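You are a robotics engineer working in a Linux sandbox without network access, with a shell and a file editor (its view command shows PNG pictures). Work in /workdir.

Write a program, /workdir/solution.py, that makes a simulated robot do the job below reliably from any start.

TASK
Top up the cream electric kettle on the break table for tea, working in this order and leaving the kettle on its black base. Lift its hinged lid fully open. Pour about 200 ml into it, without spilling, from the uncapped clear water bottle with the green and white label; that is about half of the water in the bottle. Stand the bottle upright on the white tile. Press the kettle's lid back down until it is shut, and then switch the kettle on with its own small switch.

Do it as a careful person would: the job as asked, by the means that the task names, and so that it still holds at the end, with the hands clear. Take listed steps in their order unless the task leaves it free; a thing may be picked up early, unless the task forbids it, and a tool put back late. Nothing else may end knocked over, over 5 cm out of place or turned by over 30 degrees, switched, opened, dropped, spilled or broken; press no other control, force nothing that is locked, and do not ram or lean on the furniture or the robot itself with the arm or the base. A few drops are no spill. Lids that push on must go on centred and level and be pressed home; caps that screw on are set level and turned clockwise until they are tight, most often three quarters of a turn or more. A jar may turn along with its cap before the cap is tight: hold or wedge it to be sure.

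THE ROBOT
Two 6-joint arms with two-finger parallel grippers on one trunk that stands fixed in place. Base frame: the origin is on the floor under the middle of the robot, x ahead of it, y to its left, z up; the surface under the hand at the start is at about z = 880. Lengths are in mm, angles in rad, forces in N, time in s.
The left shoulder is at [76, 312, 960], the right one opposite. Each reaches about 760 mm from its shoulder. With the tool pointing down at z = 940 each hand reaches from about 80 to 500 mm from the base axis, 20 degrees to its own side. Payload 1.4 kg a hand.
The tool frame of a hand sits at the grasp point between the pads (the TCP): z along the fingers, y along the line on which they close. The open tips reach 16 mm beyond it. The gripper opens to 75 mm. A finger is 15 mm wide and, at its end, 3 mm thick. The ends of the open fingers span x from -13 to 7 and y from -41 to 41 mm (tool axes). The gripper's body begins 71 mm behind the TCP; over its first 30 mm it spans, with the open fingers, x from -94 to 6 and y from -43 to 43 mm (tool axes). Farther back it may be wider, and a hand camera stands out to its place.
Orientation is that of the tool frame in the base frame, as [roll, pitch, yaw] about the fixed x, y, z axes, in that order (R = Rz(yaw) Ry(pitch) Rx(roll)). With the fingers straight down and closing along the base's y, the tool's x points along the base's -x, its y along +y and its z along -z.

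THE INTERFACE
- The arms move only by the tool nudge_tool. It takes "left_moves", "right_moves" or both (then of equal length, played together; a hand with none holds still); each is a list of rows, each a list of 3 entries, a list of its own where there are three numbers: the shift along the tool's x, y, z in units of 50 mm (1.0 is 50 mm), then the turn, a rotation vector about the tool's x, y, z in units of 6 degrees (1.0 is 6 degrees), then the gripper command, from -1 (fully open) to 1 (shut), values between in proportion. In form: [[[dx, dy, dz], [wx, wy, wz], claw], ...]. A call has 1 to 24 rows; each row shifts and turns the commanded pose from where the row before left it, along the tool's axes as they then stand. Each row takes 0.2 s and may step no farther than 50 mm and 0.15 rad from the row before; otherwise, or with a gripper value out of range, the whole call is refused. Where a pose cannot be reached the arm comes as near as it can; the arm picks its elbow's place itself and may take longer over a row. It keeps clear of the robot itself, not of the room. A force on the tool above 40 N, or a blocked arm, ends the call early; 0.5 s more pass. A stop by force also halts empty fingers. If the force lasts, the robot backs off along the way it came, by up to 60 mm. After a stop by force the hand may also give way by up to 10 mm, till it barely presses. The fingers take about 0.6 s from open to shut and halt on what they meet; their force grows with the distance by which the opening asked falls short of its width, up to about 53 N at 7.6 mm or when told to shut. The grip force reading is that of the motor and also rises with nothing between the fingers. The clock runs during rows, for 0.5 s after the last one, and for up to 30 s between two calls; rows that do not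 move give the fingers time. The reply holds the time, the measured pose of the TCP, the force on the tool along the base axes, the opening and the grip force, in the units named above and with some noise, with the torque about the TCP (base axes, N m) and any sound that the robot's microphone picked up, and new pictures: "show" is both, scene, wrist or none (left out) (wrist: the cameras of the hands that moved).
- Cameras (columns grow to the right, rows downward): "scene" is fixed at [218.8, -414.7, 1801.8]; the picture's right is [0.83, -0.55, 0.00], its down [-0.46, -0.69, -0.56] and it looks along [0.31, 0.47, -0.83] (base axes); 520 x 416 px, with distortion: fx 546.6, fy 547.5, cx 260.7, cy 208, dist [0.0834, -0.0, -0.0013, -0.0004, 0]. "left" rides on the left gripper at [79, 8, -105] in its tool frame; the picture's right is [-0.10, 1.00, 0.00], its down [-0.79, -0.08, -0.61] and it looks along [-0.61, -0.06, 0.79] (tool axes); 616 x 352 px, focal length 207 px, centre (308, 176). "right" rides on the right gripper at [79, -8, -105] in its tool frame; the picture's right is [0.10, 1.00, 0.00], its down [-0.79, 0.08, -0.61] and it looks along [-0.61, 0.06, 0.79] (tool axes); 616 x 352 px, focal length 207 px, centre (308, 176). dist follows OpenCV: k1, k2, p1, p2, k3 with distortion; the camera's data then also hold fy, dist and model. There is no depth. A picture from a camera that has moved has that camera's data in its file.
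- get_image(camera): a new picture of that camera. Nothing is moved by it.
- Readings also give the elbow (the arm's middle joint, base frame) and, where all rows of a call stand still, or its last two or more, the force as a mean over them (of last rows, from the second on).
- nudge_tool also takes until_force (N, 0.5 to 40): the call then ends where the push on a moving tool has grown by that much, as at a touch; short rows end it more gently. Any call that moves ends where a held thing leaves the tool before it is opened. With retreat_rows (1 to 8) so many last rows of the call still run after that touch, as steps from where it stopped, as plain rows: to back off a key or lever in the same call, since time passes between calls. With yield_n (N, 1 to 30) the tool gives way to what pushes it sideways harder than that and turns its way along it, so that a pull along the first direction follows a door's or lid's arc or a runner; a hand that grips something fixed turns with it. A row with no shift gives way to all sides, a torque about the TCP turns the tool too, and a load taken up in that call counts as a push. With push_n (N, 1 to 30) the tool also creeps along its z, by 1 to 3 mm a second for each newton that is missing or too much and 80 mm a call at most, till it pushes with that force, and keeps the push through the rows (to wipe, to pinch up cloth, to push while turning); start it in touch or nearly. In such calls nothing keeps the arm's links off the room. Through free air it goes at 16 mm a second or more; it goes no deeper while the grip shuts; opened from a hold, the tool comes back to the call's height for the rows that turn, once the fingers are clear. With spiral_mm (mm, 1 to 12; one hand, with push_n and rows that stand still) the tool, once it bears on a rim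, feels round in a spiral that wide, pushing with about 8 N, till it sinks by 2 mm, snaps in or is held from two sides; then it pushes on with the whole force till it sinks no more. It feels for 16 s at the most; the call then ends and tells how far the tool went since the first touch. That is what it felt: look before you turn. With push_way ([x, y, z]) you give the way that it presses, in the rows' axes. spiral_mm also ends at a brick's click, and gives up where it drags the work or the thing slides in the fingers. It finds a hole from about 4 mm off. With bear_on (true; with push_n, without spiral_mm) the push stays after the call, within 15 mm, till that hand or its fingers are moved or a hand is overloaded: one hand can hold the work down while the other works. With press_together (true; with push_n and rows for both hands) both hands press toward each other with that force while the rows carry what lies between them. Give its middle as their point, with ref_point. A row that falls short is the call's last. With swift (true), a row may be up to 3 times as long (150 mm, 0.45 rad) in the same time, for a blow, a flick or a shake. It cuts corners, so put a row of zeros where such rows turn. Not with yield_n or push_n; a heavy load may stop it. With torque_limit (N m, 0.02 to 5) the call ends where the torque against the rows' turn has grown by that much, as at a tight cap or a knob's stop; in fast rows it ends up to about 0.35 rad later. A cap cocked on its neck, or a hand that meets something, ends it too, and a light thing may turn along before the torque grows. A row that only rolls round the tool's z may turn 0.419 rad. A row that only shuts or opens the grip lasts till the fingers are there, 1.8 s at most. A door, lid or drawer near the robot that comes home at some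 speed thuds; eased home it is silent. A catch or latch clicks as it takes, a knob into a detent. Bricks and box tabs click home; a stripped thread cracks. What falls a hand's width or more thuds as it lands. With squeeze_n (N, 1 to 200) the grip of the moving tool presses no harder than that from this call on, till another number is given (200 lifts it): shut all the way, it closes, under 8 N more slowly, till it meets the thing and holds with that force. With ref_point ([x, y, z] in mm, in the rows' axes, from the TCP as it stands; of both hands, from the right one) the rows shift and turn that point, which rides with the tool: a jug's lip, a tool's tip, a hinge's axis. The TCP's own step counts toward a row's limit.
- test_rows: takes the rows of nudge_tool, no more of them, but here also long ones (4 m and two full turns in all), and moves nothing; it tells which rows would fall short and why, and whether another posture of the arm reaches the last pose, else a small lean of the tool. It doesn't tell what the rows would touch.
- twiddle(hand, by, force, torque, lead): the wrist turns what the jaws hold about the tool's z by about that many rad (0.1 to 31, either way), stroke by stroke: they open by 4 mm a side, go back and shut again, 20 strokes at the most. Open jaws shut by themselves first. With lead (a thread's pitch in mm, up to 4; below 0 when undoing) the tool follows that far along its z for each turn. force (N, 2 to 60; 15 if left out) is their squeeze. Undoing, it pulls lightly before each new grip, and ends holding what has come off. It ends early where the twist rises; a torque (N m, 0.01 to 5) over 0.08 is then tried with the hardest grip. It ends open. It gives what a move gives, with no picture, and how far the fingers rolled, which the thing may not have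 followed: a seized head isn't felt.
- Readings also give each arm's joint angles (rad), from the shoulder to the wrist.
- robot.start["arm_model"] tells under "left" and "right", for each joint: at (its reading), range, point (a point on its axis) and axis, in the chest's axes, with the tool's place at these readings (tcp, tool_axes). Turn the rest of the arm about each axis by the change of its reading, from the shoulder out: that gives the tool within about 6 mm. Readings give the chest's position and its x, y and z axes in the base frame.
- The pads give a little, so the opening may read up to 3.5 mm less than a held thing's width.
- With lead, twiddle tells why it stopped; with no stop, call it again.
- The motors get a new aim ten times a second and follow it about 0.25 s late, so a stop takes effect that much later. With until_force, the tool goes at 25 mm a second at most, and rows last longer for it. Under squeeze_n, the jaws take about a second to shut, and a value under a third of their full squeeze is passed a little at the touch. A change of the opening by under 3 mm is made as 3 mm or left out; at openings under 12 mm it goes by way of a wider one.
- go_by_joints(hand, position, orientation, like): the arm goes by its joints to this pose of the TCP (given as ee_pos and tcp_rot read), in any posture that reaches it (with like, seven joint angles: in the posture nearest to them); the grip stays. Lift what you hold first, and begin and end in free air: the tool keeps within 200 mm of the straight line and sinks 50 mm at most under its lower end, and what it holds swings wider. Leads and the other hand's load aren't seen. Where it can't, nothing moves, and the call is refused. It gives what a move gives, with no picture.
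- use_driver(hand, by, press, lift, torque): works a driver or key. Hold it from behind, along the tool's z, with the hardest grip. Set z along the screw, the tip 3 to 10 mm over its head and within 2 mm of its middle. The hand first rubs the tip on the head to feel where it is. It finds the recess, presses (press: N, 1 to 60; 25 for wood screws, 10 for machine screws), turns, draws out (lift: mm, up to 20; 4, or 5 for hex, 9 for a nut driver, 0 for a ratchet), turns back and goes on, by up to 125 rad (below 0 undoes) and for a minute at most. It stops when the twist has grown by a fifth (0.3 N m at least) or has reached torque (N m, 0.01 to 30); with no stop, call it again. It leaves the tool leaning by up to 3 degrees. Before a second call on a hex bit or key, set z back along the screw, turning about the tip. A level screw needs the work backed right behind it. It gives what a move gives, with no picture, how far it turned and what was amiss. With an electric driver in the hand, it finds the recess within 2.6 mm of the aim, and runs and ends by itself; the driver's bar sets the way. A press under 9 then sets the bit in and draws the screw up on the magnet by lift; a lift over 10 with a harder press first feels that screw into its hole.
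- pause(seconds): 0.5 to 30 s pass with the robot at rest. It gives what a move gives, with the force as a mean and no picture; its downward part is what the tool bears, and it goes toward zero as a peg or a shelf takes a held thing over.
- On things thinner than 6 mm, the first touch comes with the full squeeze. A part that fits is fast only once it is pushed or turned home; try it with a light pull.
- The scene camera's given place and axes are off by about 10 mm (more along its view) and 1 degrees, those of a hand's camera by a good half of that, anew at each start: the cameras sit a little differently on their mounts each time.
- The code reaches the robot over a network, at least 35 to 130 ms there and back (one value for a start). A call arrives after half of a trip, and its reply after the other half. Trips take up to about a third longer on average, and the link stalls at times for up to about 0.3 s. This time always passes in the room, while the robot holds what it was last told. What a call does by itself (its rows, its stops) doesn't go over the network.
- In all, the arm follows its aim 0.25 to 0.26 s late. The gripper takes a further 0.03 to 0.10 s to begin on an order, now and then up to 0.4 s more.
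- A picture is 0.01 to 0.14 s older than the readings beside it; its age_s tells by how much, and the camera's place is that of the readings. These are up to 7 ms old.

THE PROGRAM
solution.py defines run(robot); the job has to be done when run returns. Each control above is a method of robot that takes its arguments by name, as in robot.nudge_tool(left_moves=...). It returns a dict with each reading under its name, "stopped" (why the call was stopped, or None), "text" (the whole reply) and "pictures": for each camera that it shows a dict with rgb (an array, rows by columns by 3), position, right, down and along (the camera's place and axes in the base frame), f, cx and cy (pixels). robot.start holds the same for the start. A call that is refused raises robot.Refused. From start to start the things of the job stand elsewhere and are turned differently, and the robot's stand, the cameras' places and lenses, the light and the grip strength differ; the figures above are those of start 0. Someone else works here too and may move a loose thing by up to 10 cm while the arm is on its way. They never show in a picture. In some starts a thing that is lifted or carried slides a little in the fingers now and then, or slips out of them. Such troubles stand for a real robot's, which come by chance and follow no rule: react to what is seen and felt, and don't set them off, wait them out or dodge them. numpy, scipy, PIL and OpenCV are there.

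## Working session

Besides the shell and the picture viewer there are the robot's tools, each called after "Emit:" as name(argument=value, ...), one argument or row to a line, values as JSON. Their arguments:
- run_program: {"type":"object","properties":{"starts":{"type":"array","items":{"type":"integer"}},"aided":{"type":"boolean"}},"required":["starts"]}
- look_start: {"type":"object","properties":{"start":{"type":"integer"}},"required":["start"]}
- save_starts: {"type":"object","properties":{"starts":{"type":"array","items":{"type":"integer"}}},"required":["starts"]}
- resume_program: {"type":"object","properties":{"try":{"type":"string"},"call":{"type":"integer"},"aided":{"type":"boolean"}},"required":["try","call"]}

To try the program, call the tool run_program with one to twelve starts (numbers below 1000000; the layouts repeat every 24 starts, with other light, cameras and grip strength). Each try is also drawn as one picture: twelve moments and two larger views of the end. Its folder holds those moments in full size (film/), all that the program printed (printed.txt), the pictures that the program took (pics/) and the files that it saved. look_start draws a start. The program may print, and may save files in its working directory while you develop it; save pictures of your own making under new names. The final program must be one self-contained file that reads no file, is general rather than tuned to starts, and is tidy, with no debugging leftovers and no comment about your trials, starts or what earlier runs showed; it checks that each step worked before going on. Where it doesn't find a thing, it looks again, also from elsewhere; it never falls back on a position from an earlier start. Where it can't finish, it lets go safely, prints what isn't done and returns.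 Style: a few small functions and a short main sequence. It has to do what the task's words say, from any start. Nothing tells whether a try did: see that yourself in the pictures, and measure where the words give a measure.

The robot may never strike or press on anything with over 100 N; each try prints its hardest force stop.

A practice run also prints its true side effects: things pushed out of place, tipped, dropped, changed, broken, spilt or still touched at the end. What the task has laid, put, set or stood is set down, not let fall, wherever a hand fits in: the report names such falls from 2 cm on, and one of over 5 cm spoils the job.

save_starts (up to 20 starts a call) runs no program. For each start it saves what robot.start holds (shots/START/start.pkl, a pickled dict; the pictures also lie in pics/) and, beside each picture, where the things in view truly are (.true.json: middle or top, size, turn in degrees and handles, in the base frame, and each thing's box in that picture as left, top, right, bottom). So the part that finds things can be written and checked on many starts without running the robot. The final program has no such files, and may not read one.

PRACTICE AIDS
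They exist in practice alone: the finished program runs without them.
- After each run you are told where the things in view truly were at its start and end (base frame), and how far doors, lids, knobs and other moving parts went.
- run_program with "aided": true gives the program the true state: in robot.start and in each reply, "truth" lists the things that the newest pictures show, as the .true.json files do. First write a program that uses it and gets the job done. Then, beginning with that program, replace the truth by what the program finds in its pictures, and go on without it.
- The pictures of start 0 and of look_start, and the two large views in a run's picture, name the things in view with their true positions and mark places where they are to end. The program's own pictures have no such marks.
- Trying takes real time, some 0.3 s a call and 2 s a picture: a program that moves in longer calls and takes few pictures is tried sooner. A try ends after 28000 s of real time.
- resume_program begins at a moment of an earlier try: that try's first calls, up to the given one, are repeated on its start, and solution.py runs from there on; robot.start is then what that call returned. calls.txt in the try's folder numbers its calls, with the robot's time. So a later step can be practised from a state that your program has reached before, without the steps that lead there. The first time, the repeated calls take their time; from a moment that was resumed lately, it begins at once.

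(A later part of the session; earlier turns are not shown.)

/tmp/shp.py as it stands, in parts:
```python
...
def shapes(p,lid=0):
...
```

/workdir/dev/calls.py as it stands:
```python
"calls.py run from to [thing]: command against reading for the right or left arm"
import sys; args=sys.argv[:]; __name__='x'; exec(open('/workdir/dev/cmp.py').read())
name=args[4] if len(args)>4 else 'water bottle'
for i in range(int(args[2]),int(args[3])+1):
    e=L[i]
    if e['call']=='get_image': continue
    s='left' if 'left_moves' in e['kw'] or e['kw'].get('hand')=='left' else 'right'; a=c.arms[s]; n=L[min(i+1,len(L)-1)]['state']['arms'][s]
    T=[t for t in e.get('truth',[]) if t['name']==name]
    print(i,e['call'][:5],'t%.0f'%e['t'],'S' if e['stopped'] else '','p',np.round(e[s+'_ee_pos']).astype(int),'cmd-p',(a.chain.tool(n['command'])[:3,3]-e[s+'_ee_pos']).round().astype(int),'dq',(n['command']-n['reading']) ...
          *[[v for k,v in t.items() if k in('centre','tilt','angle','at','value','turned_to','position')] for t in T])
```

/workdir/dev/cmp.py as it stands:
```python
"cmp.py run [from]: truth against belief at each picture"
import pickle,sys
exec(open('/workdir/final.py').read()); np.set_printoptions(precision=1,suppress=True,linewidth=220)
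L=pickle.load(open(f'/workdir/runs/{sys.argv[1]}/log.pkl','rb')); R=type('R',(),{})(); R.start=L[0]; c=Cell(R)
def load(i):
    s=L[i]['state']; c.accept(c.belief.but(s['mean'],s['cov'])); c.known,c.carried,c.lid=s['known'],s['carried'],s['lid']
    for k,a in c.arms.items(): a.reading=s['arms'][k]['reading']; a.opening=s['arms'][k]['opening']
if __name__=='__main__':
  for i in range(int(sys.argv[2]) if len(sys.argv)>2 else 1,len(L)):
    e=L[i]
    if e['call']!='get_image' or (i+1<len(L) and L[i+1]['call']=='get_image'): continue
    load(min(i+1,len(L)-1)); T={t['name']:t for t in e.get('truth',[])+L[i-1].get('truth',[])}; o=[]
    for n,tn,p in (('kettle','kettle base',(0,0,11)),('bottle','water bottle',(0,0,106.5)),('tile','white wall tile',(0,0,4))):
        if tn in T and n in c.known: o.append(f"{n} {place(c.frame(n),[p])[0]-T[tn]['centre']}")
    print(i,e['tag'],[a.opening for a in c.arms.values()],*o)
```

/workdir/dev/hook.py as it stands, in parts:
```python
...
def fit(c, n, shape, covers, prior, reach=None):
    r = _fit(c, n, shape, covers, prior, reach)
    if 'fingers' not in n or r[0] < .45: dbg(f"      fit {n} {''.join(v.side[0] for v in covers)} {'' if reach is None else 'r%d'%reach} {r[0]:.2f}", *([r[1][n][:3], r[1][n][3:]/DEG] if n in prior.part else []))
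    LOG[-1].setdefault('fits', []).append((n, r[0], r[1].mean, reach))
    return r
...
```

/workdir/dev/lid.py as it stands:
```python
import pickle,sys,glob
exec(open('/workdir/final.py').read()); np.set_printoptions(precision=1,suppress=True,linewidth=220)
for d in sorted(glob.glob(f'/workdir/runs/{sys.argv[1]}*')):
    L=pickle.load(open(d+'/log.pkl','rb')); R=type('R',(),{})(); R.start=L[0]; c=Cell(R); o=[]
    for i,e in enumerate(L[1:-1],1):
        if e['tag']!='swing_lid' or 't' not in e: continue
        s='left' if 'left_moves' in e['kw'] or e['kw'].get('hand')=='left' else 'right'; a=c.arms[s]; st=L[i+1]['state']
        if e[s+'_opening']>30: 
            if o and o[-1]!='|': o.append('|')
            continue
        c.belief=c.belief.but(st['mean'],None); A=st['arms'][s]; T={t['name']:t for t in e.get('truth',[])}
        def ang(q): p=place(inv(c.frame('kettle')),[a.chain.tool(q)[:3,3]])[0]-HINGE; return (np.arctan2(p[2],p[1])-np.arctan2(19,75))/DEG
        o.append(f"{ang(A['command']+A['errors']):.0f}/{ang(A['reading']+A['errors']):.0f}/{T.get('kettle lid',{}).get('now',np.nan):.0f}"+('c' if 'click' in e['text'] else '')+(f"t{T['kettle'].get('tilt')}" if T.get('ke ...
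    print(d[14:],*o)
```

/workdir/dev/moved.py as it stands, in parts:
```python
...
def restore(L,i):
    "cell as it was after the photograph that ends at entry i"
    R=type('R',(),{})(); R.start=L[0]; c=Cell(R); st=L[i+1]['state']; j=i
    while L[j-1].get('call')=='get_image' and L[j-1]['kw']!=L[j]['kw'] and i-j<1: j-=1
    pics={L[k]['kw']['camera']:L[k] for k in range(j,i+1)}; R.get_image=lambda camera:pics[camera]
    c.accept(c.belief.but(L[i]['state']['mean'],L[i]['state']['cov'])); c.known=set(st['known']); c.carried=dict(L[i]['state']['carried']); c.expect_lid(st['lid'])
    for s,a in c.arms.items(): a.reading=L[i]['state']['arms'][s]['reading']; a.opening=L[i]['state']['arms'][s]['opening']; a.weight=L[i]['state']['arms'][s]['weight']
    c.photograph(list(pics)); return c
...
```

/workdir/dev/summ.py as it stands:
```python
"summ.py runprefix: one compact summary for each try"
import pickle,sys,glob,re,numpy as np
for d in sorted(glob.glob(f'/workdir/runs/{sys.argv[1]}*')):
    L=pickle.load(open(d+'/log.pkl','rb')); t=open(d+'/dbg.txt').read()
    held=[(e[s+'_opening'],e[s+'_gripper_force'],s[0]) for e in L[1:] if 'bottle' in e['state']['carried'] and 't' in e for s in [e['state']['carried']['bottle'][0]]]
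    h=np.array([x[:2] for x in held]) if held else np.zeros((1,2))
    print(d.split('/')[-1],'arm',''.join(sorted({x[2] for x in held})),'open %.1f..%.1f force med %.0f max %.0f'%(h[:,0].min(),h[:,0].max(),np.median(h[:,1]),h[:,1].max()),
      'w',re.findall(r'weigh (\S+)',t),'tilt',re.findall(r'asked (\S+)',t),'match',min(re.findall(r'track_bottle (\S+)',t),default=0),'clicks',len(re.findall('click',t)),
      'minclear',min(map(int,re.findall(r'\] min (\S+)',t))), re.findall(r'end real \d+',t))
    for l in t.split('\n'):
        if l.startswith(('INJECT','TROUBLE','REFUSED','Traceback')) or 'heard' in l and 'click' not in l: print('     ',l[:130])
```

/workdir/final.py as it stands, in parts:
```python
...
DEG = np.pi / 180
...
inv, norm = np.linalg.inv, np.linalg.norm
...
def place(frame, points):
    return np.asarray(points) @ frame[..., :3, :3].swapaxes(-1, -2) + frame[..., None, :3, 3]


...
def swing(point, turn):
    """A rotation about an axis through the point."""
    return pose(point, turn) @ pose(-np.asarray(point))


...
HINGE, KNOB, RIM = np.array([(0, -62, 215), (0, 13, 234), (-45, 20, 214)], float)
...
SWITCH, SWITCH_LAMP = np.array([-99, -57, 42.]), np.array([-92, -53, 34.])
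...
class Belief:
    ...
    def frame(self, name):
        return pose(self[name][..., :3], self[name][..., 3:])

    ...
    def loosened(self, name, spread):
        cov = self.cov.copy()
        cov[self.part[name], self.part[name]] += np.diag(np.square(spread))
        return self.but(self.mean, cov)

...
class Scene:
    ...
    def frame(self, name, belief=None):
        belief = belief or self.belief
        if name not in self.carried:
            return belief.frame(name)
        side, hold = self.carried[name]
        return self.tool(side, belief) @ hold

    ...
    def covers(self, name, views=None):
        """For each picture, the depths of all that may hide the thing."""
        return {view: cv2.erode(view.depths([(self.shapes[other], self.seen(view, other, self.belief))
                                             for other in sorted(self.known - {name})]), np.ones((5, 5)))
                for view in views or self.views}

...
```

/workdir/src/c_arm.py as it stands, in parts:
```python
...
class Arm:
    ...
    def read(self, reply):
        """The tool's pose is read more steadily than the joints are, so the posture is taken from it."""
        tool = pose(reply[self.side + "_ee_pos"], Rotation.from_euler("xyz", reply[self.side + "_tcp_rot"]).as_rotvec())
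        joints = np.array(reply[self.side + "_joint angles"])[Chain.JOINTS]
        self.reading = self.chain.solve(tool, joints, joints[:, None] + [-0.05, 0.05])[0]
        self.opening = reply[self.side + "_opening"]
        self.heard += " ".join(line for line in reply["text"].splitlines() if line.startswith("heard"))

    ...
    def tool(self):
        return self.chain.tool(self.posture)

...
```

```bash
cd /workdir; export OMP_NUM_THREADS=1 OPENBLAS_NUM_THREADS=1; python dev/summ.py 023; python dev/lid.py 023; n=$(grep TROUBLE runs/023_start21/dbg.txt | head -1 | awk '{print $2}'); python dev/calls.py 023_start21 $((n-3)) $((n+6)) | cut -c1-200
cat > dev/kfit.py <<'E'
import sys; args=sys.argv[1:]; sys.argv=['x','kettle']; __name__='x'; exec(open('/workdir/dev/moved.py').read())
for d in sorted(sum((glob.glob(f'/workdir/runs/{p}*') for p in args),[])):
    L=pickle.load(open(d+'/log.pkl','rb')); out=[]
    for i,e in enumerate(L[:-1]):
        if 'fits' in e and e['tag'] in('swing_lid','switch_on') and L[i-1].get('call')!='get_image' and 'moves' in str(L[i+1]['kw'].keys()) and 'squeeze_n' in L[i+1]['kw']:
            c=restore(L,i); cov=c.covers('kettle'); v=c.views[0]; s1,b1=c.fit('kettle',c.shapes['kettle'],cov,c.belief); s2,b2=c.fit('kettle',c.shapes['kettle'],cov,c.belief.loosened('kettle',[15,15,3,0,0,5*DEG]))
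            sp=SWITCH if e['tag']=='switch_on' else place(swing(HINGE,c.lid*DEG*X),[KNOB])[0]
            rel=lambda b:place(inv(c.tool(v.side,b))@c.frame('kettle',b),[sp])[0]
            out.append(f"{e['tag'][:3]} {s1:.2f}/{s2:.2f} {rel(b2)-rel(b1)}")
    print(d[14:],' | '.join(out),flush=True)
E
(python dev/kfit.py 018 020 021 > /tmp/m1.txt 2>&1 & python dev/kfit.py 022 023 > /tmp/m2.txt 2>&1; wait); cat /tmp/m1.txt /tmp/m2.txt
```

```text
023_start0 arm r open 59.0..59.3 force med 24 max 25 w ['416', '328', '210'] tilt ['84.6', '89.7'] match 0.80 clicks 2 minclear 2 ['end real 737']
023_start16 arm r open 59.7..60.0 force med 21 max 22 w ['418', '320', '217'] tilt ['84.5', '89.2'] match 0.83 clicks 2 minclear 3 ['end real 753']
023_start19 arm r open 59.7..59.9 force med 22 max 24 w ['422', '302', '236'] tilt ['84.3', '88.0'] match 0.88 clicks 2 minclear 20 ['end real 726']
023_start21 arm r open 40.8..59.8 force med 24 max 26 w ['401', '283', '211'] tilt ['85.3', '89.1'] match 0.50 clicks 2 minclear 15 ['end real 749']
      TROUBLE 80 the right arm stopped early: stopped (right hand): the held thing left the tool; the commanded pose is now the measured
023_start23 arm r open 60.0..60.0 force med 22 max 23 w ['416', '296', '217'] tilt ['84.6', '88.2'] match 0.86 clicks 2 minclear 20 ['end real 719']
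023_start79 arm l open 59.7..59.8 force med 21 max 22 w ['429', '297', '230'] tilt ['84.0', '87.1'] match 0.80 clicks 2 minclear 18 ['end real 735']
      TROUBLE 272 no free way to the kettle
023_start0 -4/0/0 25/22/22 55/51/50 86/80/80 91/83/82 95/84/82 84/82/82 | 82/83/82 52/55/54 24/28/27 -4/2/-0c -35/1/-0 1/3/-0 |
023_start16 -5/-1/-0 25/11/11 56/42/40 88/75/72 95/81/77 98/87/82 87/85/82 | 81/82/82 51/54/54 22/25/25 -5/0/-0c -31/-1/-0 -1/0/0 |
023_start19 -3/-1/-0 27/19/20 58/49/48 89/80/78 93/82/80 96/86/82 86/85/82 | 81/82/82 50/54/54 22/26/26 -6/1/-0c -32/-1/-0 -1/1/0 |
023_start21 -4/-0/-0 26/22/22 58/51/51 89/81/80 93/83/81 96/85/82 85/83/82 | 82/82/82 51/56/54 21/29/26 -7/4/-0c -33/4/-0 4/5/-0 |
023_start23 -4/1/-0 26/26/23 58/55/50 89/86/78 86/85/78 | 82/83/82 52/54/54 22/26/26 -6/-1/-0c -31/-2/-0 -2/-0/-0 |
023_start79 -3/1/0 26/27/27 55/57/56 88/83/82 83/83/82 | 67/66/82 37/39/56 8/11/27t1 8/10/27 10/10/27 | -5/-1/-0 -7/-1/-0 -38/-2/-0 -0/-0/1 -0/-0/1 |
77 go_by t134  p [552 -89 984] cmd-p [ 7  3 41] dq [-0.  -1.8 -1.4 -3.5 -0.3 -0. ] F [ 3  1 -7] o 59.8 [[538.0, -92.0, 987.0], 1]
78 go_by t135  p [551 -90 985] cmd-p [10  4 56] dq [-0.  -2.2 -1.9 -5.  -0.3 -0. ] F [-2  0 -6] o 59.8 [[536.0, -92.0, 987.0], 2]
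79 go_by t136 S p [ 559  -87 1036] cmd-p [ 5  2 48] dq [ 0.  -1.6 -1.4 -5.5 -0.  -0. ] F [-1  0  0] o 50.7 [[534.0, -95.0, 986.0], 0]
80 pause t139  p [ 559  -87 1036] cmd-p [ 5  2 48] dq [ 0.  -1.6 -1.4 -5.3  0.1 -0. ] F [-1  0  0] o 40.8 [[534.0, -95.0, 986.0], 0]
81 go_by t140  p [ 559  -88 1036] cmd-p [0 0 0] dq [ 0.1 -0.   0.  -0.   0.1  0. ] F [0 0 0] o 40.8 [[534.0, -95.0, 986.0], 0]
82 nudge t142  p [ 559  -88 1036] cmd-p [0 1 0] dq [ 0.1 -0.  -0.   0.   0.1  0. ] F [0 0 1] o 74.9 [[534.0, -95.0, 986.0], 0]
83 nudge t146  p [ 476 -126 1056] cmd-p [-2 -2 -1] dq [-0.3 -0.6  0.4  0.8 -0.4 -0. ] F [3 2 0] o 74.9 [[534.0, -95.0, 986.0], 0]
84 go_by t146  p [ 265  168 1183] cmd-p [-1  0  0] dq [ 0.   0.2 -0.3  0.4 -0.  -0.2] F [ 0 -1  0] o 74.9 [[534.0, -95.0, 986.0], 0]
85 nudge t148  p [ 265  167 1183] cmd-p [-1  0  0] dq [-0.   0.1 -0.3  0.4 -0.3 -0.2] F [ 0  1 -2] o 74.9 [[534.0, -95.0, 986.0], 0]
86 go_by t148  p [ 264  167 1183] cmd-p [-1  1  0] dq [-0.2  0.1 -0.2  0.4 -0.3 -0.2] F [2 1 1] o 74.9 [[534.0, -95.0, 986.0], 0]
018_start10 swi 0.48/0.48 [0. 0. 0.] | swi 0.51/0.53 [ 0. -0.  1.] | swi 0.69/0.69 [-0. -0.  0.]
018_start12 swi 0.43/0.47 [ 1. -0. -4.] | swi 0.55/0.59 [-1. -1.  4.] | swi 0.66/0.66 [-0.  0.  0.]
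018_start13 swi 0.50/0.50 [ 0.  0. -2.] | swi 0.46/0.55 [-0. -0. -2.] | swi 0.73/0.73 [-0. -0.  0.]
018_start3 swi 0.47/0.48 [0. 0. 0.] | swi 0.47/0.53 [ 0. -1. -0.] | swi 0.72/0.72 [0. 0. 0.]
018_start5 swi 0.50/0.50 [0. 0. 0.] | swi 0.48/0.51 [-0. -1. -0.] | swi 0.69/0.70 [ 0. -0.  0.]
018_start9 swi 0.49/0.48 [ 0.  0. -0.] | swi 0.47/0.57 [-0. -0. -1.] | swi 0.73/0.73 [-0. -1. -0.]
020_start25 swi 0.42/0.45 [-0.  1.  3.] | swi 0.50/0.52 [ 0. -0. -1.] | swi 0.69/0.68 [ 0.  0. -0.]
020_start31 swi 0.46/0.47 [-0. -1.  2.]
020_start32 swi 0.47/0.47 [0. 1. 1.] | swi 0.53/0.54 [ 0. -0. -0.] | swi 0.68/0.68 [-0. -1. -0.]
020_start44 swi 0.47/0.47 [ 0.  0. -2.] | swi 0.49/0.54 [-0. -0. -1.] | swi 0.70/0.69 [-0.  1.  0.]
020_start46 swi 0.46/0.47 [ 1.  0. -2.] | swi 0.53/0.57 [ 0. -1. -0.] | swi 0.73/0.73 [-0. -0.  0.]
020_start7 swi 0.48/0.49 [-0. -0.  0.]
021_start55 swi 0.49/0.48 [-0. -0.  0.]
021_start7 swi 0.47/0.48 [-0. -0.  1.]
022_start14 swi 0.46/0.47 [-0. -0.  2.] | swi 0.45/0.46 [-0.  0.  1.] | swi 0.53/0.55 [-0. -1.  1.] | swi 0.63/0.62 [ 0. -0. -0.] | swi 0.61/0.62 [ 0. -0. -0.]
022_start17 swi 0.49/0.52 [-1. -0.  6.] | swi 0.49/0.51 [-1.  0.  4.] | swi 0.48/0.51 [-1. -0.  3.] | swi 0.69/0.69 [ 0. -1. -0.] | swi 0.70/0.70 [ 0. -1. -0.]
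022_start21 swi 0.47/0.47 [0. 0. 1.] | swi 0.47/0.52 [-1.  1.  5.] | swi 0.44/0.51 [-1. -1.  2.] | swi 0.61/0.66 [-0. -3.  1.] | swi 0.66/0.67 [ 0. -2. -0.]
022_start7 swi 0.48/0.49 [-0. -1.  1.] | swi 0.48/0.48 [-0. -1.  1.] | swi 0.41/0.64 [  2.   2. -14.] | swi 0.45/0.47 [-1.  0.  5.] | swi 0.47/0.49 [ 0.  0. -2.] | swi 0.50/0.49 [ 0.  0. -1.] | swi 0.47/0.46 [ 0.  0. -1.] | swi 0.47/0.47 [ 0.  0. -0.]
023_start0 swi 0.49/0.49 [-0. -0.  2.] | swi 0.52/0.54 [-0. -1.  2.] | swi 0.68/0.68 [-0. -0. -0.]
023_start16 swi 0.46/0.46 [-0.  1.  1.] | swi 0.48/0.54 [ 1.  1. -3.] | swi 0.74/0.74 [-0. -1.  0.]
023_start19 swi 0.48/0.47 [0. 1. 1.] | swi 0.45/0.53 [-0. -1. -1.] | swi 0.65/0.67 [ 0. -1. -0.]
023_start21 swi 0.48/0.47 [0. 0. 1.] | swi 0.46/0.48 [-2. -1.  5.] | swi 0.68/0.68 [ 0. -1. -0.]
023_start23 swi 0.45/0.44 [ 1. -0. -4.] | swi 0.50/0.52 [-1. -1.  2.] | swi 0.66/0.67 [ 0. -1. -0.]
023_start79 swi 0.48/0.49 [-0. -1.  2.] | swi 0.59/0.59 [ 1.  0. -4.] | swi 0.51/0.51 [ 0.  0. -1.] | swi 0.54/0.54 [ 0.  0. -0.]
```

```bash
cd /workdir; grep track_bottle runs/023_start21/dbg.txt; grep -h "route.*min [0-9]$" runs/02[23]_*/dbg.txt; grep -B12 "route.*min [0-9]$" runs/023_start16/dbg.txt | grep -v fit | cut -c1-140
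```

```text
  126 track_bottle 0.90 True slid [ 0.  0. -1.] [0. 0. 0.]
  155 track_bottle 0.75 True slid [-1.3  0.  -1.2] [ 0. -2.  0.]
  163 track_bottle 0.70 True slid [-5.3  0.  -7.2] [ 0. -2.  0.]
  199 track_bottle 0.73 True slid [-5.3  0.  -7.2] [ 0. -2.  0.]
  224 track_bottle 0.73 True slid [-5.3  0.  -7.2] [ 0. -2.  0.]
  232 track_bottle 0.70 True slid [-5.3  0.  -7.2] [ 0. -2.  0.]
  270 track_bottle 0.57 True slid [-5.3  0.  -9.2] [ 0. -2.  0.]
  295 track_bottle 0.51 True slid [ -4.   0. -15.] [0. 0. 0.]
  304 track_bottle 0.50 True slid [ -4.   0. -15.] [0. 0. 0.]
  78 route r to [ 270. -170. 1185.] q [0.66, -0.26, 1.27, 1.45, 1.8, 0.27] clear [  1.5 108.6] min 2
  487 route r to [ 477.   46. 1046.] q [0.66, 0.22, 1.95, -0.42, 1.47, -0.02] clear [39.   8.5] min 9
  497 route r to [ 460.  -18. 1045.] q [0.59, 0.02, 2.17, -0.45, 1.5, -0.01] clear [ 8.8 34.5] min 9
  480 route r to [ 486.   93. 1036.] q [0.74, 0.36, 1.79, -0.41, 1.54, -0.01] clear [42.1  3.7] min 4
  489 route r to [ 467.   33. 1037.] q [0.69, 0.17, 2.04, -0.47, 1.6, 0.01] clear [ 4.7 36.3] min 5
  334 route l to [ 270.  170. 1185.] q [0.57, -0.28, 1.29, 1.42, 1.6, 0.03] clear [  7.3 180.9] min 7
  49 route r to [ 270. -170. 1185.] q [0.66, -0.26, 1.27, 1.45, 1.8, 0.27] clear [  1.7 108.7] min 2
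  293 route r to [ 270. -170. 1185.] q [0.66, -0.26, 1.27, 1.45, 1.8, 0.27] clear [  3.1 177.9] min 3
  279 find kettle True [ 729.9 -164.8  880.5] [ 0.  -0.   0.9]
  280 set_grip 43.5
  281 follow r p [ 701. -244. 1185.] err [-1.8 -1.6  4.5] rot [-0.1 -0.5 -0.1]
  284 settle r p [ 703. -242. 1180.] err [ 0.5  0.1 -1. ] rot [ 0.   0.2 -0. ]
  285 follow r p [ 723. -235. 1175.] err [-0.   0.1  0.3] rot [-0.1  0.1  0. ]
  285 settle r p [ 723. -235. 1175.] err [-0.   0.1  0.3] rot [-0.1  0.1  0. ]
  286 set_grip 23.2
   >> 289 heard: click
  292 set_grip 40.3
  293 follow r p [ 640. -127. 1139.] err [ 2.8 -1.  -7.3] rot [-0.4  0.9  0.3]
  293 route r to [ 270. -170. 1185.] q [0.66, -0.26, 1.27, 1.45, 1.8, 0.27] clear [  3.1 177.9] min 3
```

```bash
cd /workdir; ls; wc -l src/*.py final.py solution.py; cat build.sh
```

```text
build.sh
dev
final.py
pics
runs
shots
solution.py
src
start0
v
   107 src/a_geom.py
   114 src/b_shapes.py
   137 src/c_arm.py
   295 src/d_see.py
    91 src/e_plan.py
   423 src/f_task.py
  1167 final.py
  1232 solution.py
  3566 total
cd /workdir; cat src/[a-f]_*.py > final.py
{ cat final.py; echo; echo "HOOKED=[n for n in 'survey swing_lid take_bottle pour tip_bottle stand_on_tile set_down switch_on let_go put_back'.split() if n in globals()]"; cat dev/hook.py; } > solution.py
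```

```bash
cd /workdir; cat src/a_geom.py src/b_shapes.py src/c_arm.py
```

```text
"""Top up the kettle: open its lid, pour 200 ml from the bottle, stand the bottle
on the tile, shut the lid and switch the kettle on.

Lengths are in mm, angles in rad, forces in N; poses are 4 x 4 matrices. Outlines of
the things are fitted to the hand cameras' pictures, which also calibrates the arms.
"""
from collections import namedtuple
from copy import copy
from itertools import product

import cv2
import numpy as np
from scipy.interpolate import interp1d
from scipy.spatial.transform import Rotation

DEG = np.pi / 180
X, Y, Z = np.eye(3)
inv, norm = np.linalg.inv, np.linalg.norm

SIDES = ("left", "right")
TABLE = 880.0
GRAM = 9.81e-3


class Trouble(Exception):
    """A step did not work."""


class NoWay(Trouble):
    """No hand can get to a thing."""


# ---------------------------------------------------------------- geometry

def pose(position=(0, 0, 0), turn=(0, 0, 0)):
    """The pose, or stack of poses, with this position and rotation vector."""
    position, turn = np.broadcast_arrays(position, turn)
    out = np.tile(np.eye(4), position.shape[:-1] + (1, 1))
    matrices = Rotation.from_rotvec(np.array(turn, float).reshape(-1, 3)).as_matrix()
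    out[..., :3, :3], out[..., :3, 3] = matrices.reshape(position.shape + (3,)), position
    return out


def place(frame, points):
    return np.asarray(points) @ frame[..., :3, :3].swapaxes(-1, -2) + frame[..., None, :3, 3]


def turn_of(matrices):
    rotation = matrices[..., :3, :3]
    return Rotation.from_matrix(rotation.reshape(-1, 3, 3)).as_rotvec().reshape(rotation.shape[:-1])


def swing(point, turn):
    """A rotation about an axis through the point."""
    return pose(point, turn) @ pose(-np.asarray(point))


def aim(position, yaw, pitch, roll=0):
    """A tool pose that heads to yaw and points down by pitch, in degrees."""
    return pose(position, yaw * DEG * Z) @ pose(turn=(90 + pitch) * DEG * Y) @ pose(turn=roll * DEG * Z)


class Chain:
    """The kinematics of one arm. Every method also takes stacks of postures or poses."""
    JOINTS = [0, 1, 3, 4, 5, 6]

    def __init__(self, model, chest):
        self.at, self.limits, points, axes = (np.array(model[key], float)[self.JOINTS]
                                              for key in ("at", "range", "point", "axis"))
        self.easy = self.limits + [0.06, -0.06]
        self.easy[2, 0] = 0.45
        self.points, self.axes = points + chest, axes / norm(axes, axis=1, keepdims=True)
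        self.twists = np.zeros((6, 4, 4))
        self.twists[:, :3, :3] = np.cross(np.eye(3), self.axes[:, None])
        self.twists[:, :3, 3] = np.cross(self.points, self.axes)
        self.home = pose(np.add(model["tcp"], chest),
                         Rotation.from_matrix(np.transpose(model["tool_axes"])).as_rotvec())

    def forward(self, q):
        """The tool's pose, and a point on each joint's axis and its direction."""
        angle = (q - self.at)[..., None, None]
        links = np.eye(4) + np.sin(angle) * self.twists + (1 - np.cos(angle)) * (self.twists @ self.twists)
        for i in range(1, 6):
            links[..., i, :, :] = links[..., i - 1, :, :] @ links[..., i, :, :]
        points = place(links, self.points[:, None])[..., 0, :]
        axes = (links[..., :3, :3] @ self.axes[..., None])[..., 0]
        return links[..., 5, :, :] @ self.home, points, axes

    def tool(self, q):
        return self.forward(q)[0]

    def solve(self, goal, seed=(0, 0.5, 1.3, 0, 1.57, 0), limits=None):
        """The posture for a tool pose, short of the joints' ends and of full stretch, and by how many mm it misses."""
        low, high = (self.easy if limits is None else limits).T
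        q = np.broadcast_to(seed, goal.shape[:-2] + (6,))
        for _ in range(60):
            tool, points, axes = self.forward(q)
            error = np.concatenate([(goal - tool)[..., :3, 3], 200 * turn_of(goal @ inv(tool))], -1)[..., None]
            if abs(error).max() < 0.01:
                break
            slope = np.concatenate([np.cross(axes, tool[..., None, :3, 3] - points), 200 * axes], -1)
            damping = (25 + (error ** 2).sum(-2, keepdims=True) / 2) * np.eye(6)
            for _ in range(2):
                step = np.linalg.solve(slope @ slope.swapaxes(-1, -2) + damping, slope @ error)[..., 0]
                slope = slope * ~((q <= low) & (step < 0) | (q >= high) & (step > 0))[..., None]
            q = np.clip(q + step / np.maximum(1, abs(step).max(-1, keepdims=True) / 0.3), low, high)
        return q, norm(error[..., 0], axis=-1)


# ---------------------------------------------------------------- what things look like

# Colours are given as brightness and yellowness.
BLACK, DARK, CREAM, WHITE, CLEAR, YELLOW = (35, 0), (80, 5), (190, 45), (215, 10), (150, 30), (150, 170)
WALL, WOOD = (175, 10), (145, 85)

HINGE, KNOB, RIM = np.array([(0, -62, 215), (0, 13, 234), (-45, 20, 214)], float)
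LID_OPEN = 82
SWITCH, SWITCH_LAMP = np.array([-99, -57, 42.]), np.array([-92, -53, 34.])
BOTTLE_TOP, TILE_TOP = 213, 8
GRIP_HEIGHT = 110
GRIP = aim((6, 0, GRIP_HEIGHT), 0, 8)  # the tool's pose on the bottle
LABEL = np.array([(-32 * np.cos(a), 32 * np.sin(a), z) for z in np.arange(58, 118, 1.5) for a in np.linspace(-0.9, 0.9, 19)])


def loft(loops, colours, backdrop, frame=np.eye(4)):
    """Four-sided faces between loops of points, with a colour for each band of faces."""
    loops = place(frame, loops)
    bands, count = len(loops) - 1, loops.shape[1]
    ahead = np.roll(loops, -1, 1)
    corners = np.stack([loops[:-1], ahead[:-1], ahead[1:], loops[1:]], 2).reshape(-1, 4, 3)
    index = np.arange(bands * count).reshape(bands, count)
    below, beside = np.vstack([index[:1], index[:-1]]), np.roll(index, 1, 1)
    tint = np.broadcast_to(colours, (bands, 2)).repeat(count, 0) - backdrop
    return corners, np.stack([below, beside], -1).reshape(-1, 2), tint


def lathe(profile, colours, backdrop, frame=np.eye(4), count=40):
    angles = np.arange(count) * 2 * np.pi / count
    loops = [np.c_[r * np.cos(angles), r * np.sin(angles), np.full(count, z)] for r, z in profile]
    return loft(loops, colours, backdrop, frame)


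def block(sections, colour, backdrop, frame=np.eye(4)):
    """A closed solid through rectangles (x from, x to, y from, y to, z)."""
    loops = np.array([[(a, c, z), (b, c, z), (b, d, z), (a, d, z)] for a, b, c, d, z in sections], float)
    ends = loops[[0, -1]].mean(1, keepdims=True).repeat(4, 1)
    return loft(np.vstack([ends[:1], loops, ends[1:]]), colour, backdrop, frame)


def tube(path, radius, colour, backdrop):
    """A bar along a path of (y, z) points."""
    path, angles = np.c_[np.zeros(len(path)), path], np.arange(16)[:, None] * np.pi / 8
    across = np.cross(np.gradient(path, axis=0), X)
    across /= norm(across, axis=1, keepdims=True)
    return loft(path[:, None] + radius * (np.cos(angles) * X + np.sin(angles) * across[:, None]), colour, backdrop)


class Shape:
    """The faces of a thing, in its own frame."""

    def __init__(self, *parts):
        first = np.cumsum([0] + [len(part[0]) for part in parts])
        self.corners = np.vstack([part[0] for part in parts])
        self.neighbours = np.vstack([part[1] + offset for part, offset in zip(parts, first)])
        self.tint = np.vstack([part[2] for part in parts])
        self.middles = self.corners.mean(1)
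        self.normals = np.cross(self.corners[:, 2] - self.corners[:, 0], self.corners[:, 3] - self.corners[:, 1])

    def facing(self, eye):
        return (self.normals * (eye - self.middles)).sum(1) > 0

    def outline(self, eye, spacing):
        """Points on the edges seen from the eye, each edge's direction and the change of colour across it."""
        shown = self.tint * self.facing(eye)[:, None]
        contrast = shown[:, None] - shown[self.neighbours]
        face, side = np.nonzero(contrast.any(-1))
        start = self.corners[face, 3 * side]
        span = self.corners[face, 1 - side] - start
        length = norm(span, axis=1)
        run = np.cumsum(length)
        marks = np.arange(spacing / 2, length.sum() - 1e-6, spacing)
        edge = np.searchsorted(run, marks)
        way = span[edge] / length[edge, None]
        return start[edge] + span[edge] - way * (run[edge] - marks)[:, None], way, contrast[face, side][edge]


def lid_parts(angle):
    turned = swing(HINGE, angle * DEG * X)
    return (lathe([(0, 210.5), (58, 210.5), (58, 216.2), (40, 220.3), (0, 222.4)], BLACK, WALL, turned),
            lathe([(5, 222), (5, 232), (11, 234), (11, 239.4), (7, 240.8), (0, 240.8)], BLACK, WALL,
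                  turned @ pose(KNOB * Y), 16))


def kettle_shape(lid_angle):
    """The kettle on its base, with its handle toward -y."""
    body = [(79.5, 31.4), (76.9, 57), (74.2, 82), (71.4, 108), (68.5, 133), (65.5, 159), (62.3, 184), (59, 210.4)]
    handle = [(-59, 193.5), (-80, 193.5), (-97, 193.5), (-110, 190.5), (-119, 181), (-122.4, 168), (-125, 120),
              (-127.3, 87), (-124, 74), (-116, 64), (-104, 58), (-76, 50.5)]
    gauge = [[(-x, 27.5, z), (-x - 5, 3.5, z)] for x, z in ((73.3, 48), (69.2, 84), (64.8, 121), (60.2, 157.5))]
    return Shape(lathe([(0, 0), (89.5, 0), (89.5, 22), (79.5, 22), *body, (0, 210.4)],
                       [BLACK] * 4 + [CREAM] * 7 + [BLACK], WALL),
                 tube(handle, 11, BLACK, WALL), loft(gauge, DARK, CREAM), *lid_parts(lid_angle))


def bottle_shape():
    profile = [(0, 0), (28, 0), (31.3, 6), (31.3, 35), (32, 63), (32, 68), (32, 88), (32, 111),
               (32, 128.5), (25.8, 152), (19.4, 170), (15, 188), (15, 197.5), (15.4, 203), (15, BOTTLE_TOP)]
    colours = [CLEAR] * 4 + [DARK, WHITE, WHITE] + [CLEAR] * 5 + [YELLOW, CLEAR]
    return Shape(lathe(profile, colours, WOOD, count=24))


def tile_shape():
    return Shape(block([(-75, 75, -37.5, 37.5, z) for z in (0, TILE_TOP)], WHITE, WOOD))


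def hand_shapes(opening):
    sections, half = [(-47, 5.7, 20.9, -45), (-26.4, 5.4, 7.4, -12), (-6.5, 5.4, 2.6, 14.8)], max(opening / 2 + 30, 45)
    fingers = [block([(a, b, *sorted([side * opening / 2, side * (opening / 2 + thick)]), z)
                      for a, b, thick, z in sections], BLACK, WALL) for side in (-1, 1)]
    palm = block([(-94, 7, -half, half, z) for z in (-120, -70, -44)], BLACK, WALL)
    return {"fingers": Shape(*fingers), "palm": Shape(palm)}


# ---------------------------------------------------------------- driving an arm

class Arm:
    """One arm. Its joints are soft, so each command is offset by the give that the load will cause."""
    STIFFNESS = np.array([80, 80, 80, 10, 10, 10]) * 1000.0

    def __init__(self, robot, side):
        self.robot, self.side = robot, side
        self.chain = Chain(robot.start["arm_model"][side], robot.start["chest position"])
        self.heard, self.errors, self.trim = "", np.zeros(6), np.zeros(6)
        self.read(robot.start)
        self.command, self.goal, self.grip = self.reading, self.reading, -1.0
        self.weight, self.centre, self.push = 0, np.zeros(3), 0
        camera = np.eye(4)
        camera[:3] = np.transpose([robot.start["pictures"][side][key] for key in ("right", "down", "along", "position")])
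        seat = inv(self.chain.tool(self.reading)) @ camera
        self.seat = pose(seat[:3, 3], turn_of(seat))

    def read(self, reply):
        """The tool's pose is read more steadily than the joints are, so the posture is taken from it."""
        tool = pose(reply[self.side + "_ee_pos"], Rotation.from_euler("xyz", reply[self.side + "_tcp_rot"]).as_rotvec())
        joints = np.array(reply[self.side + "_joint angles"])[Chain.JOINTS]
        self.reading = self.chain.solve(tool, joints, joints[:, None] + [-0.05, 0.05])[0]
        self.opening = reply[self.side + "_opening"]
        self.heard += " ".join(line for line in reply["text"].splitlines() if line.startswith("heard"))

    @property
    def posture(self):
        return self.reading + self.errors

    @property
    def tool(self):
        return self.chain.tool(self.posture)

    def levers(self, q, spot):
        """The torque at each joint that holds up one newton at a spot in the tool's frame."""
        tool, points, axes = self.chain.forward(q)
        return np.cross(axes, place(tool, [spot]) - points)[..., 2]

    def commands(self, q):
        torque = self.weight * self.levers(q, self.centre) - self.push * self.levers(q, np.zeros(3))
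        return np.clip(q - self.errors + self.trim + torque / self.STIFFNESS, *(self.chain.limits + [0.01, -0.01]).T)

    def play(self, commands, still=2, **options):
        """Go through the commands row by row."""
        tools = self.chain.tool(np.vstack([self.command, commands]))
        rows = [[(move[:3, 3] / 50).tolist(), (turn_of(move) / (6 * DEG)).tolist(), self.grip]
                for move in inv(tools[:-1]) @ tools[1:]] + [[[0, 0, 0], [0, 0, 0], self.grip]] * still
        self.check(self.robot.nudge_tool(**{self.side + "_moves": rows}, **options), commands[-1])

    def jump(self, command):
        """Send the arm to a nearby command by its joints. This also clears the errors that rows add up."""
        tool = self.chain.tool(command)
        try:
            reply = self.robot.go_by_joints(hand=self.side, position=tool[:3, 3].tolist(), like=np.insert(command, 2, 0).tolist(),
                                            orientation=Rotation.from_matrix(tool[:3, :3]).as_euler("xyz").tolist())
        except self.robot.Refused:
            return self.play(command[None])
        self.check(reply, command)

    def check(self, reply, command):
        """Did the arm get there? Rows also end as blocked where it merely sags or pushes, so the readings have to bear that out."""
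        self.read(reply)
        self.command, stopped = command, reply["stopped"] or "out of reach" in reply["text"] and "out of reach"
        lag = norm((self.chain.tool(command) - self.chain.tool(self.reading))[:3, 3])
        if stopped and "blocked" in stopped and lag < 25 + 20 * self.push:
            self.command = self.reading
        elif stopped or lag > 50 + 10 * (self.weight + self.push):
            self.trim, self.push, self.goal = np.zeros(6), 0, self.posture
            self.command = self.commands(self.goal)
            raise Trouble(f"the {self.side} arm stopped early: {stopped or 'it is held up'}")

    def drive(self, postures, speed):
        """Go through the postures at up to speed mm a row. A load makes the arm sag too far for rows: it goes by joints."""
        self.goal = postures[-1]
        commands = np.vstack([self.command, self.commands(postures)])
        tools = self.chain.tool(commands)
        moves = inv(tools[:-1]) @ tools[1:]
        run = np.r_[0, np.cumsum(np.maximum(norm(moves[:, :3, 3], axis=1), 300 * norm(turn_of(moves), axis=1)) + 1e-6)]
        along = interp1d(run / run[-1], commands, axis=0)
        if self.weight:
            for mark in np.linspace(0, 1, int(run[-1] / speed / 2) + 2)[1:]:
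                self.jump(along(mark))
            return
        calls = int(run[-1] / speed / 14) + 1
        ease = np.linspace(0, 1, int(1.5 * run[-1] / speed / calls) + 2)[1:]
        for call in range(calls):
            self.play(along((call + ease ** 2 * (3 - 2 * ease)) / calls))

    def follow(self, poses, speed=12):
        """Take the tool through poses that lie close together."""
        postures, misses = self.chain.solve(np.reshape(poses, (-1, 4, 4)), self.posture)
        if misses.max() > 6:
            raise Trouble(f"the {self.side} arm cannot reach far enough")
        self.drive(postures, speed)

    def slide(self, goal, speed=12):
        """Take the tool along a straight line."""
        start = self.chain.tool(self.goal)
        steps = np.linspace(0, 1, 6)[1:, None]
        self.follow(pose(start[:3, 3] + steps * (goal - start)[:3, 3], steps * turn_of(goal @ inv(start)))
                    @ pose(turn=turn_of(start)), speed)

    def settle(self, within=1.5):
        """Make up for the joints' friction till the tool is where it was sent."""
        for _ in range(4):
            if norm((self.tool - self.chain.tool(self.goal))[:3, 3]) < within:
                break
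            self.trim = (self.trim + 0.7 * (self.goal - self.posture)).clip(-0.05, 0.05)
            self.drive(self.goal[None], 10)

    def set_grip(self, opening, squeeze=200):
        self.grip = 1 - opening / 37.5
        self.play(self.command[None], still=6, squeeze_n=squeeze)

    def weigh(self, repeats=10):
        """The load in grams, from the wrist's give. Nodding it up and down cancels the joint's friction."""
        rest, gives = self.command, []
        for way in (1, -1) * repeats:
            self.jump(rest + [0, 0, 0, way * 1.6 * DEG, 0, 0])
            gives.append((self.command - self.reading)[3])
        self.jump(rest)
        return np.mean(gives) * self.STIFFNESS[3] / self.levers(self.posture, self.centre)[3] / GRAM

    def balls(self, q, opening):
        """Centres and radii of balls that enclose the arm and its hand."""
        tool, points, _ = self.chain.forward(q)
        links = [points[..., i, :] * (1 - t) + points[..., i + 1, :] * t for i in (1, 2) for t in np.arange(1, 6) / 5]
        half = opening / 2
        hand = np.array([(x, side * y, z, r) for side in (-1, 1) for x, y, z, r in (
            (-3, half + 2, 7, 9), (-10, half + 4, -12, 16), (-20, half + 9, -38, 24), (-16, half + 8, -65, 25),
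            (-48, half + 8, -65, 25), (-72, 20, -88, 28), (-20, 20, -90, 28))]
            + [(-44, 0, -130, 40), (30, 0, -125, 20), (79, self.seat[1, 3], -110, 24)])
        centres = np.concatenate([np.stack(links, -2), points[..., 4:, :], place(tool, hand[:, :3])], -2)
        return centres, np.r_[[42] * 12, hand[:, 3]]
```

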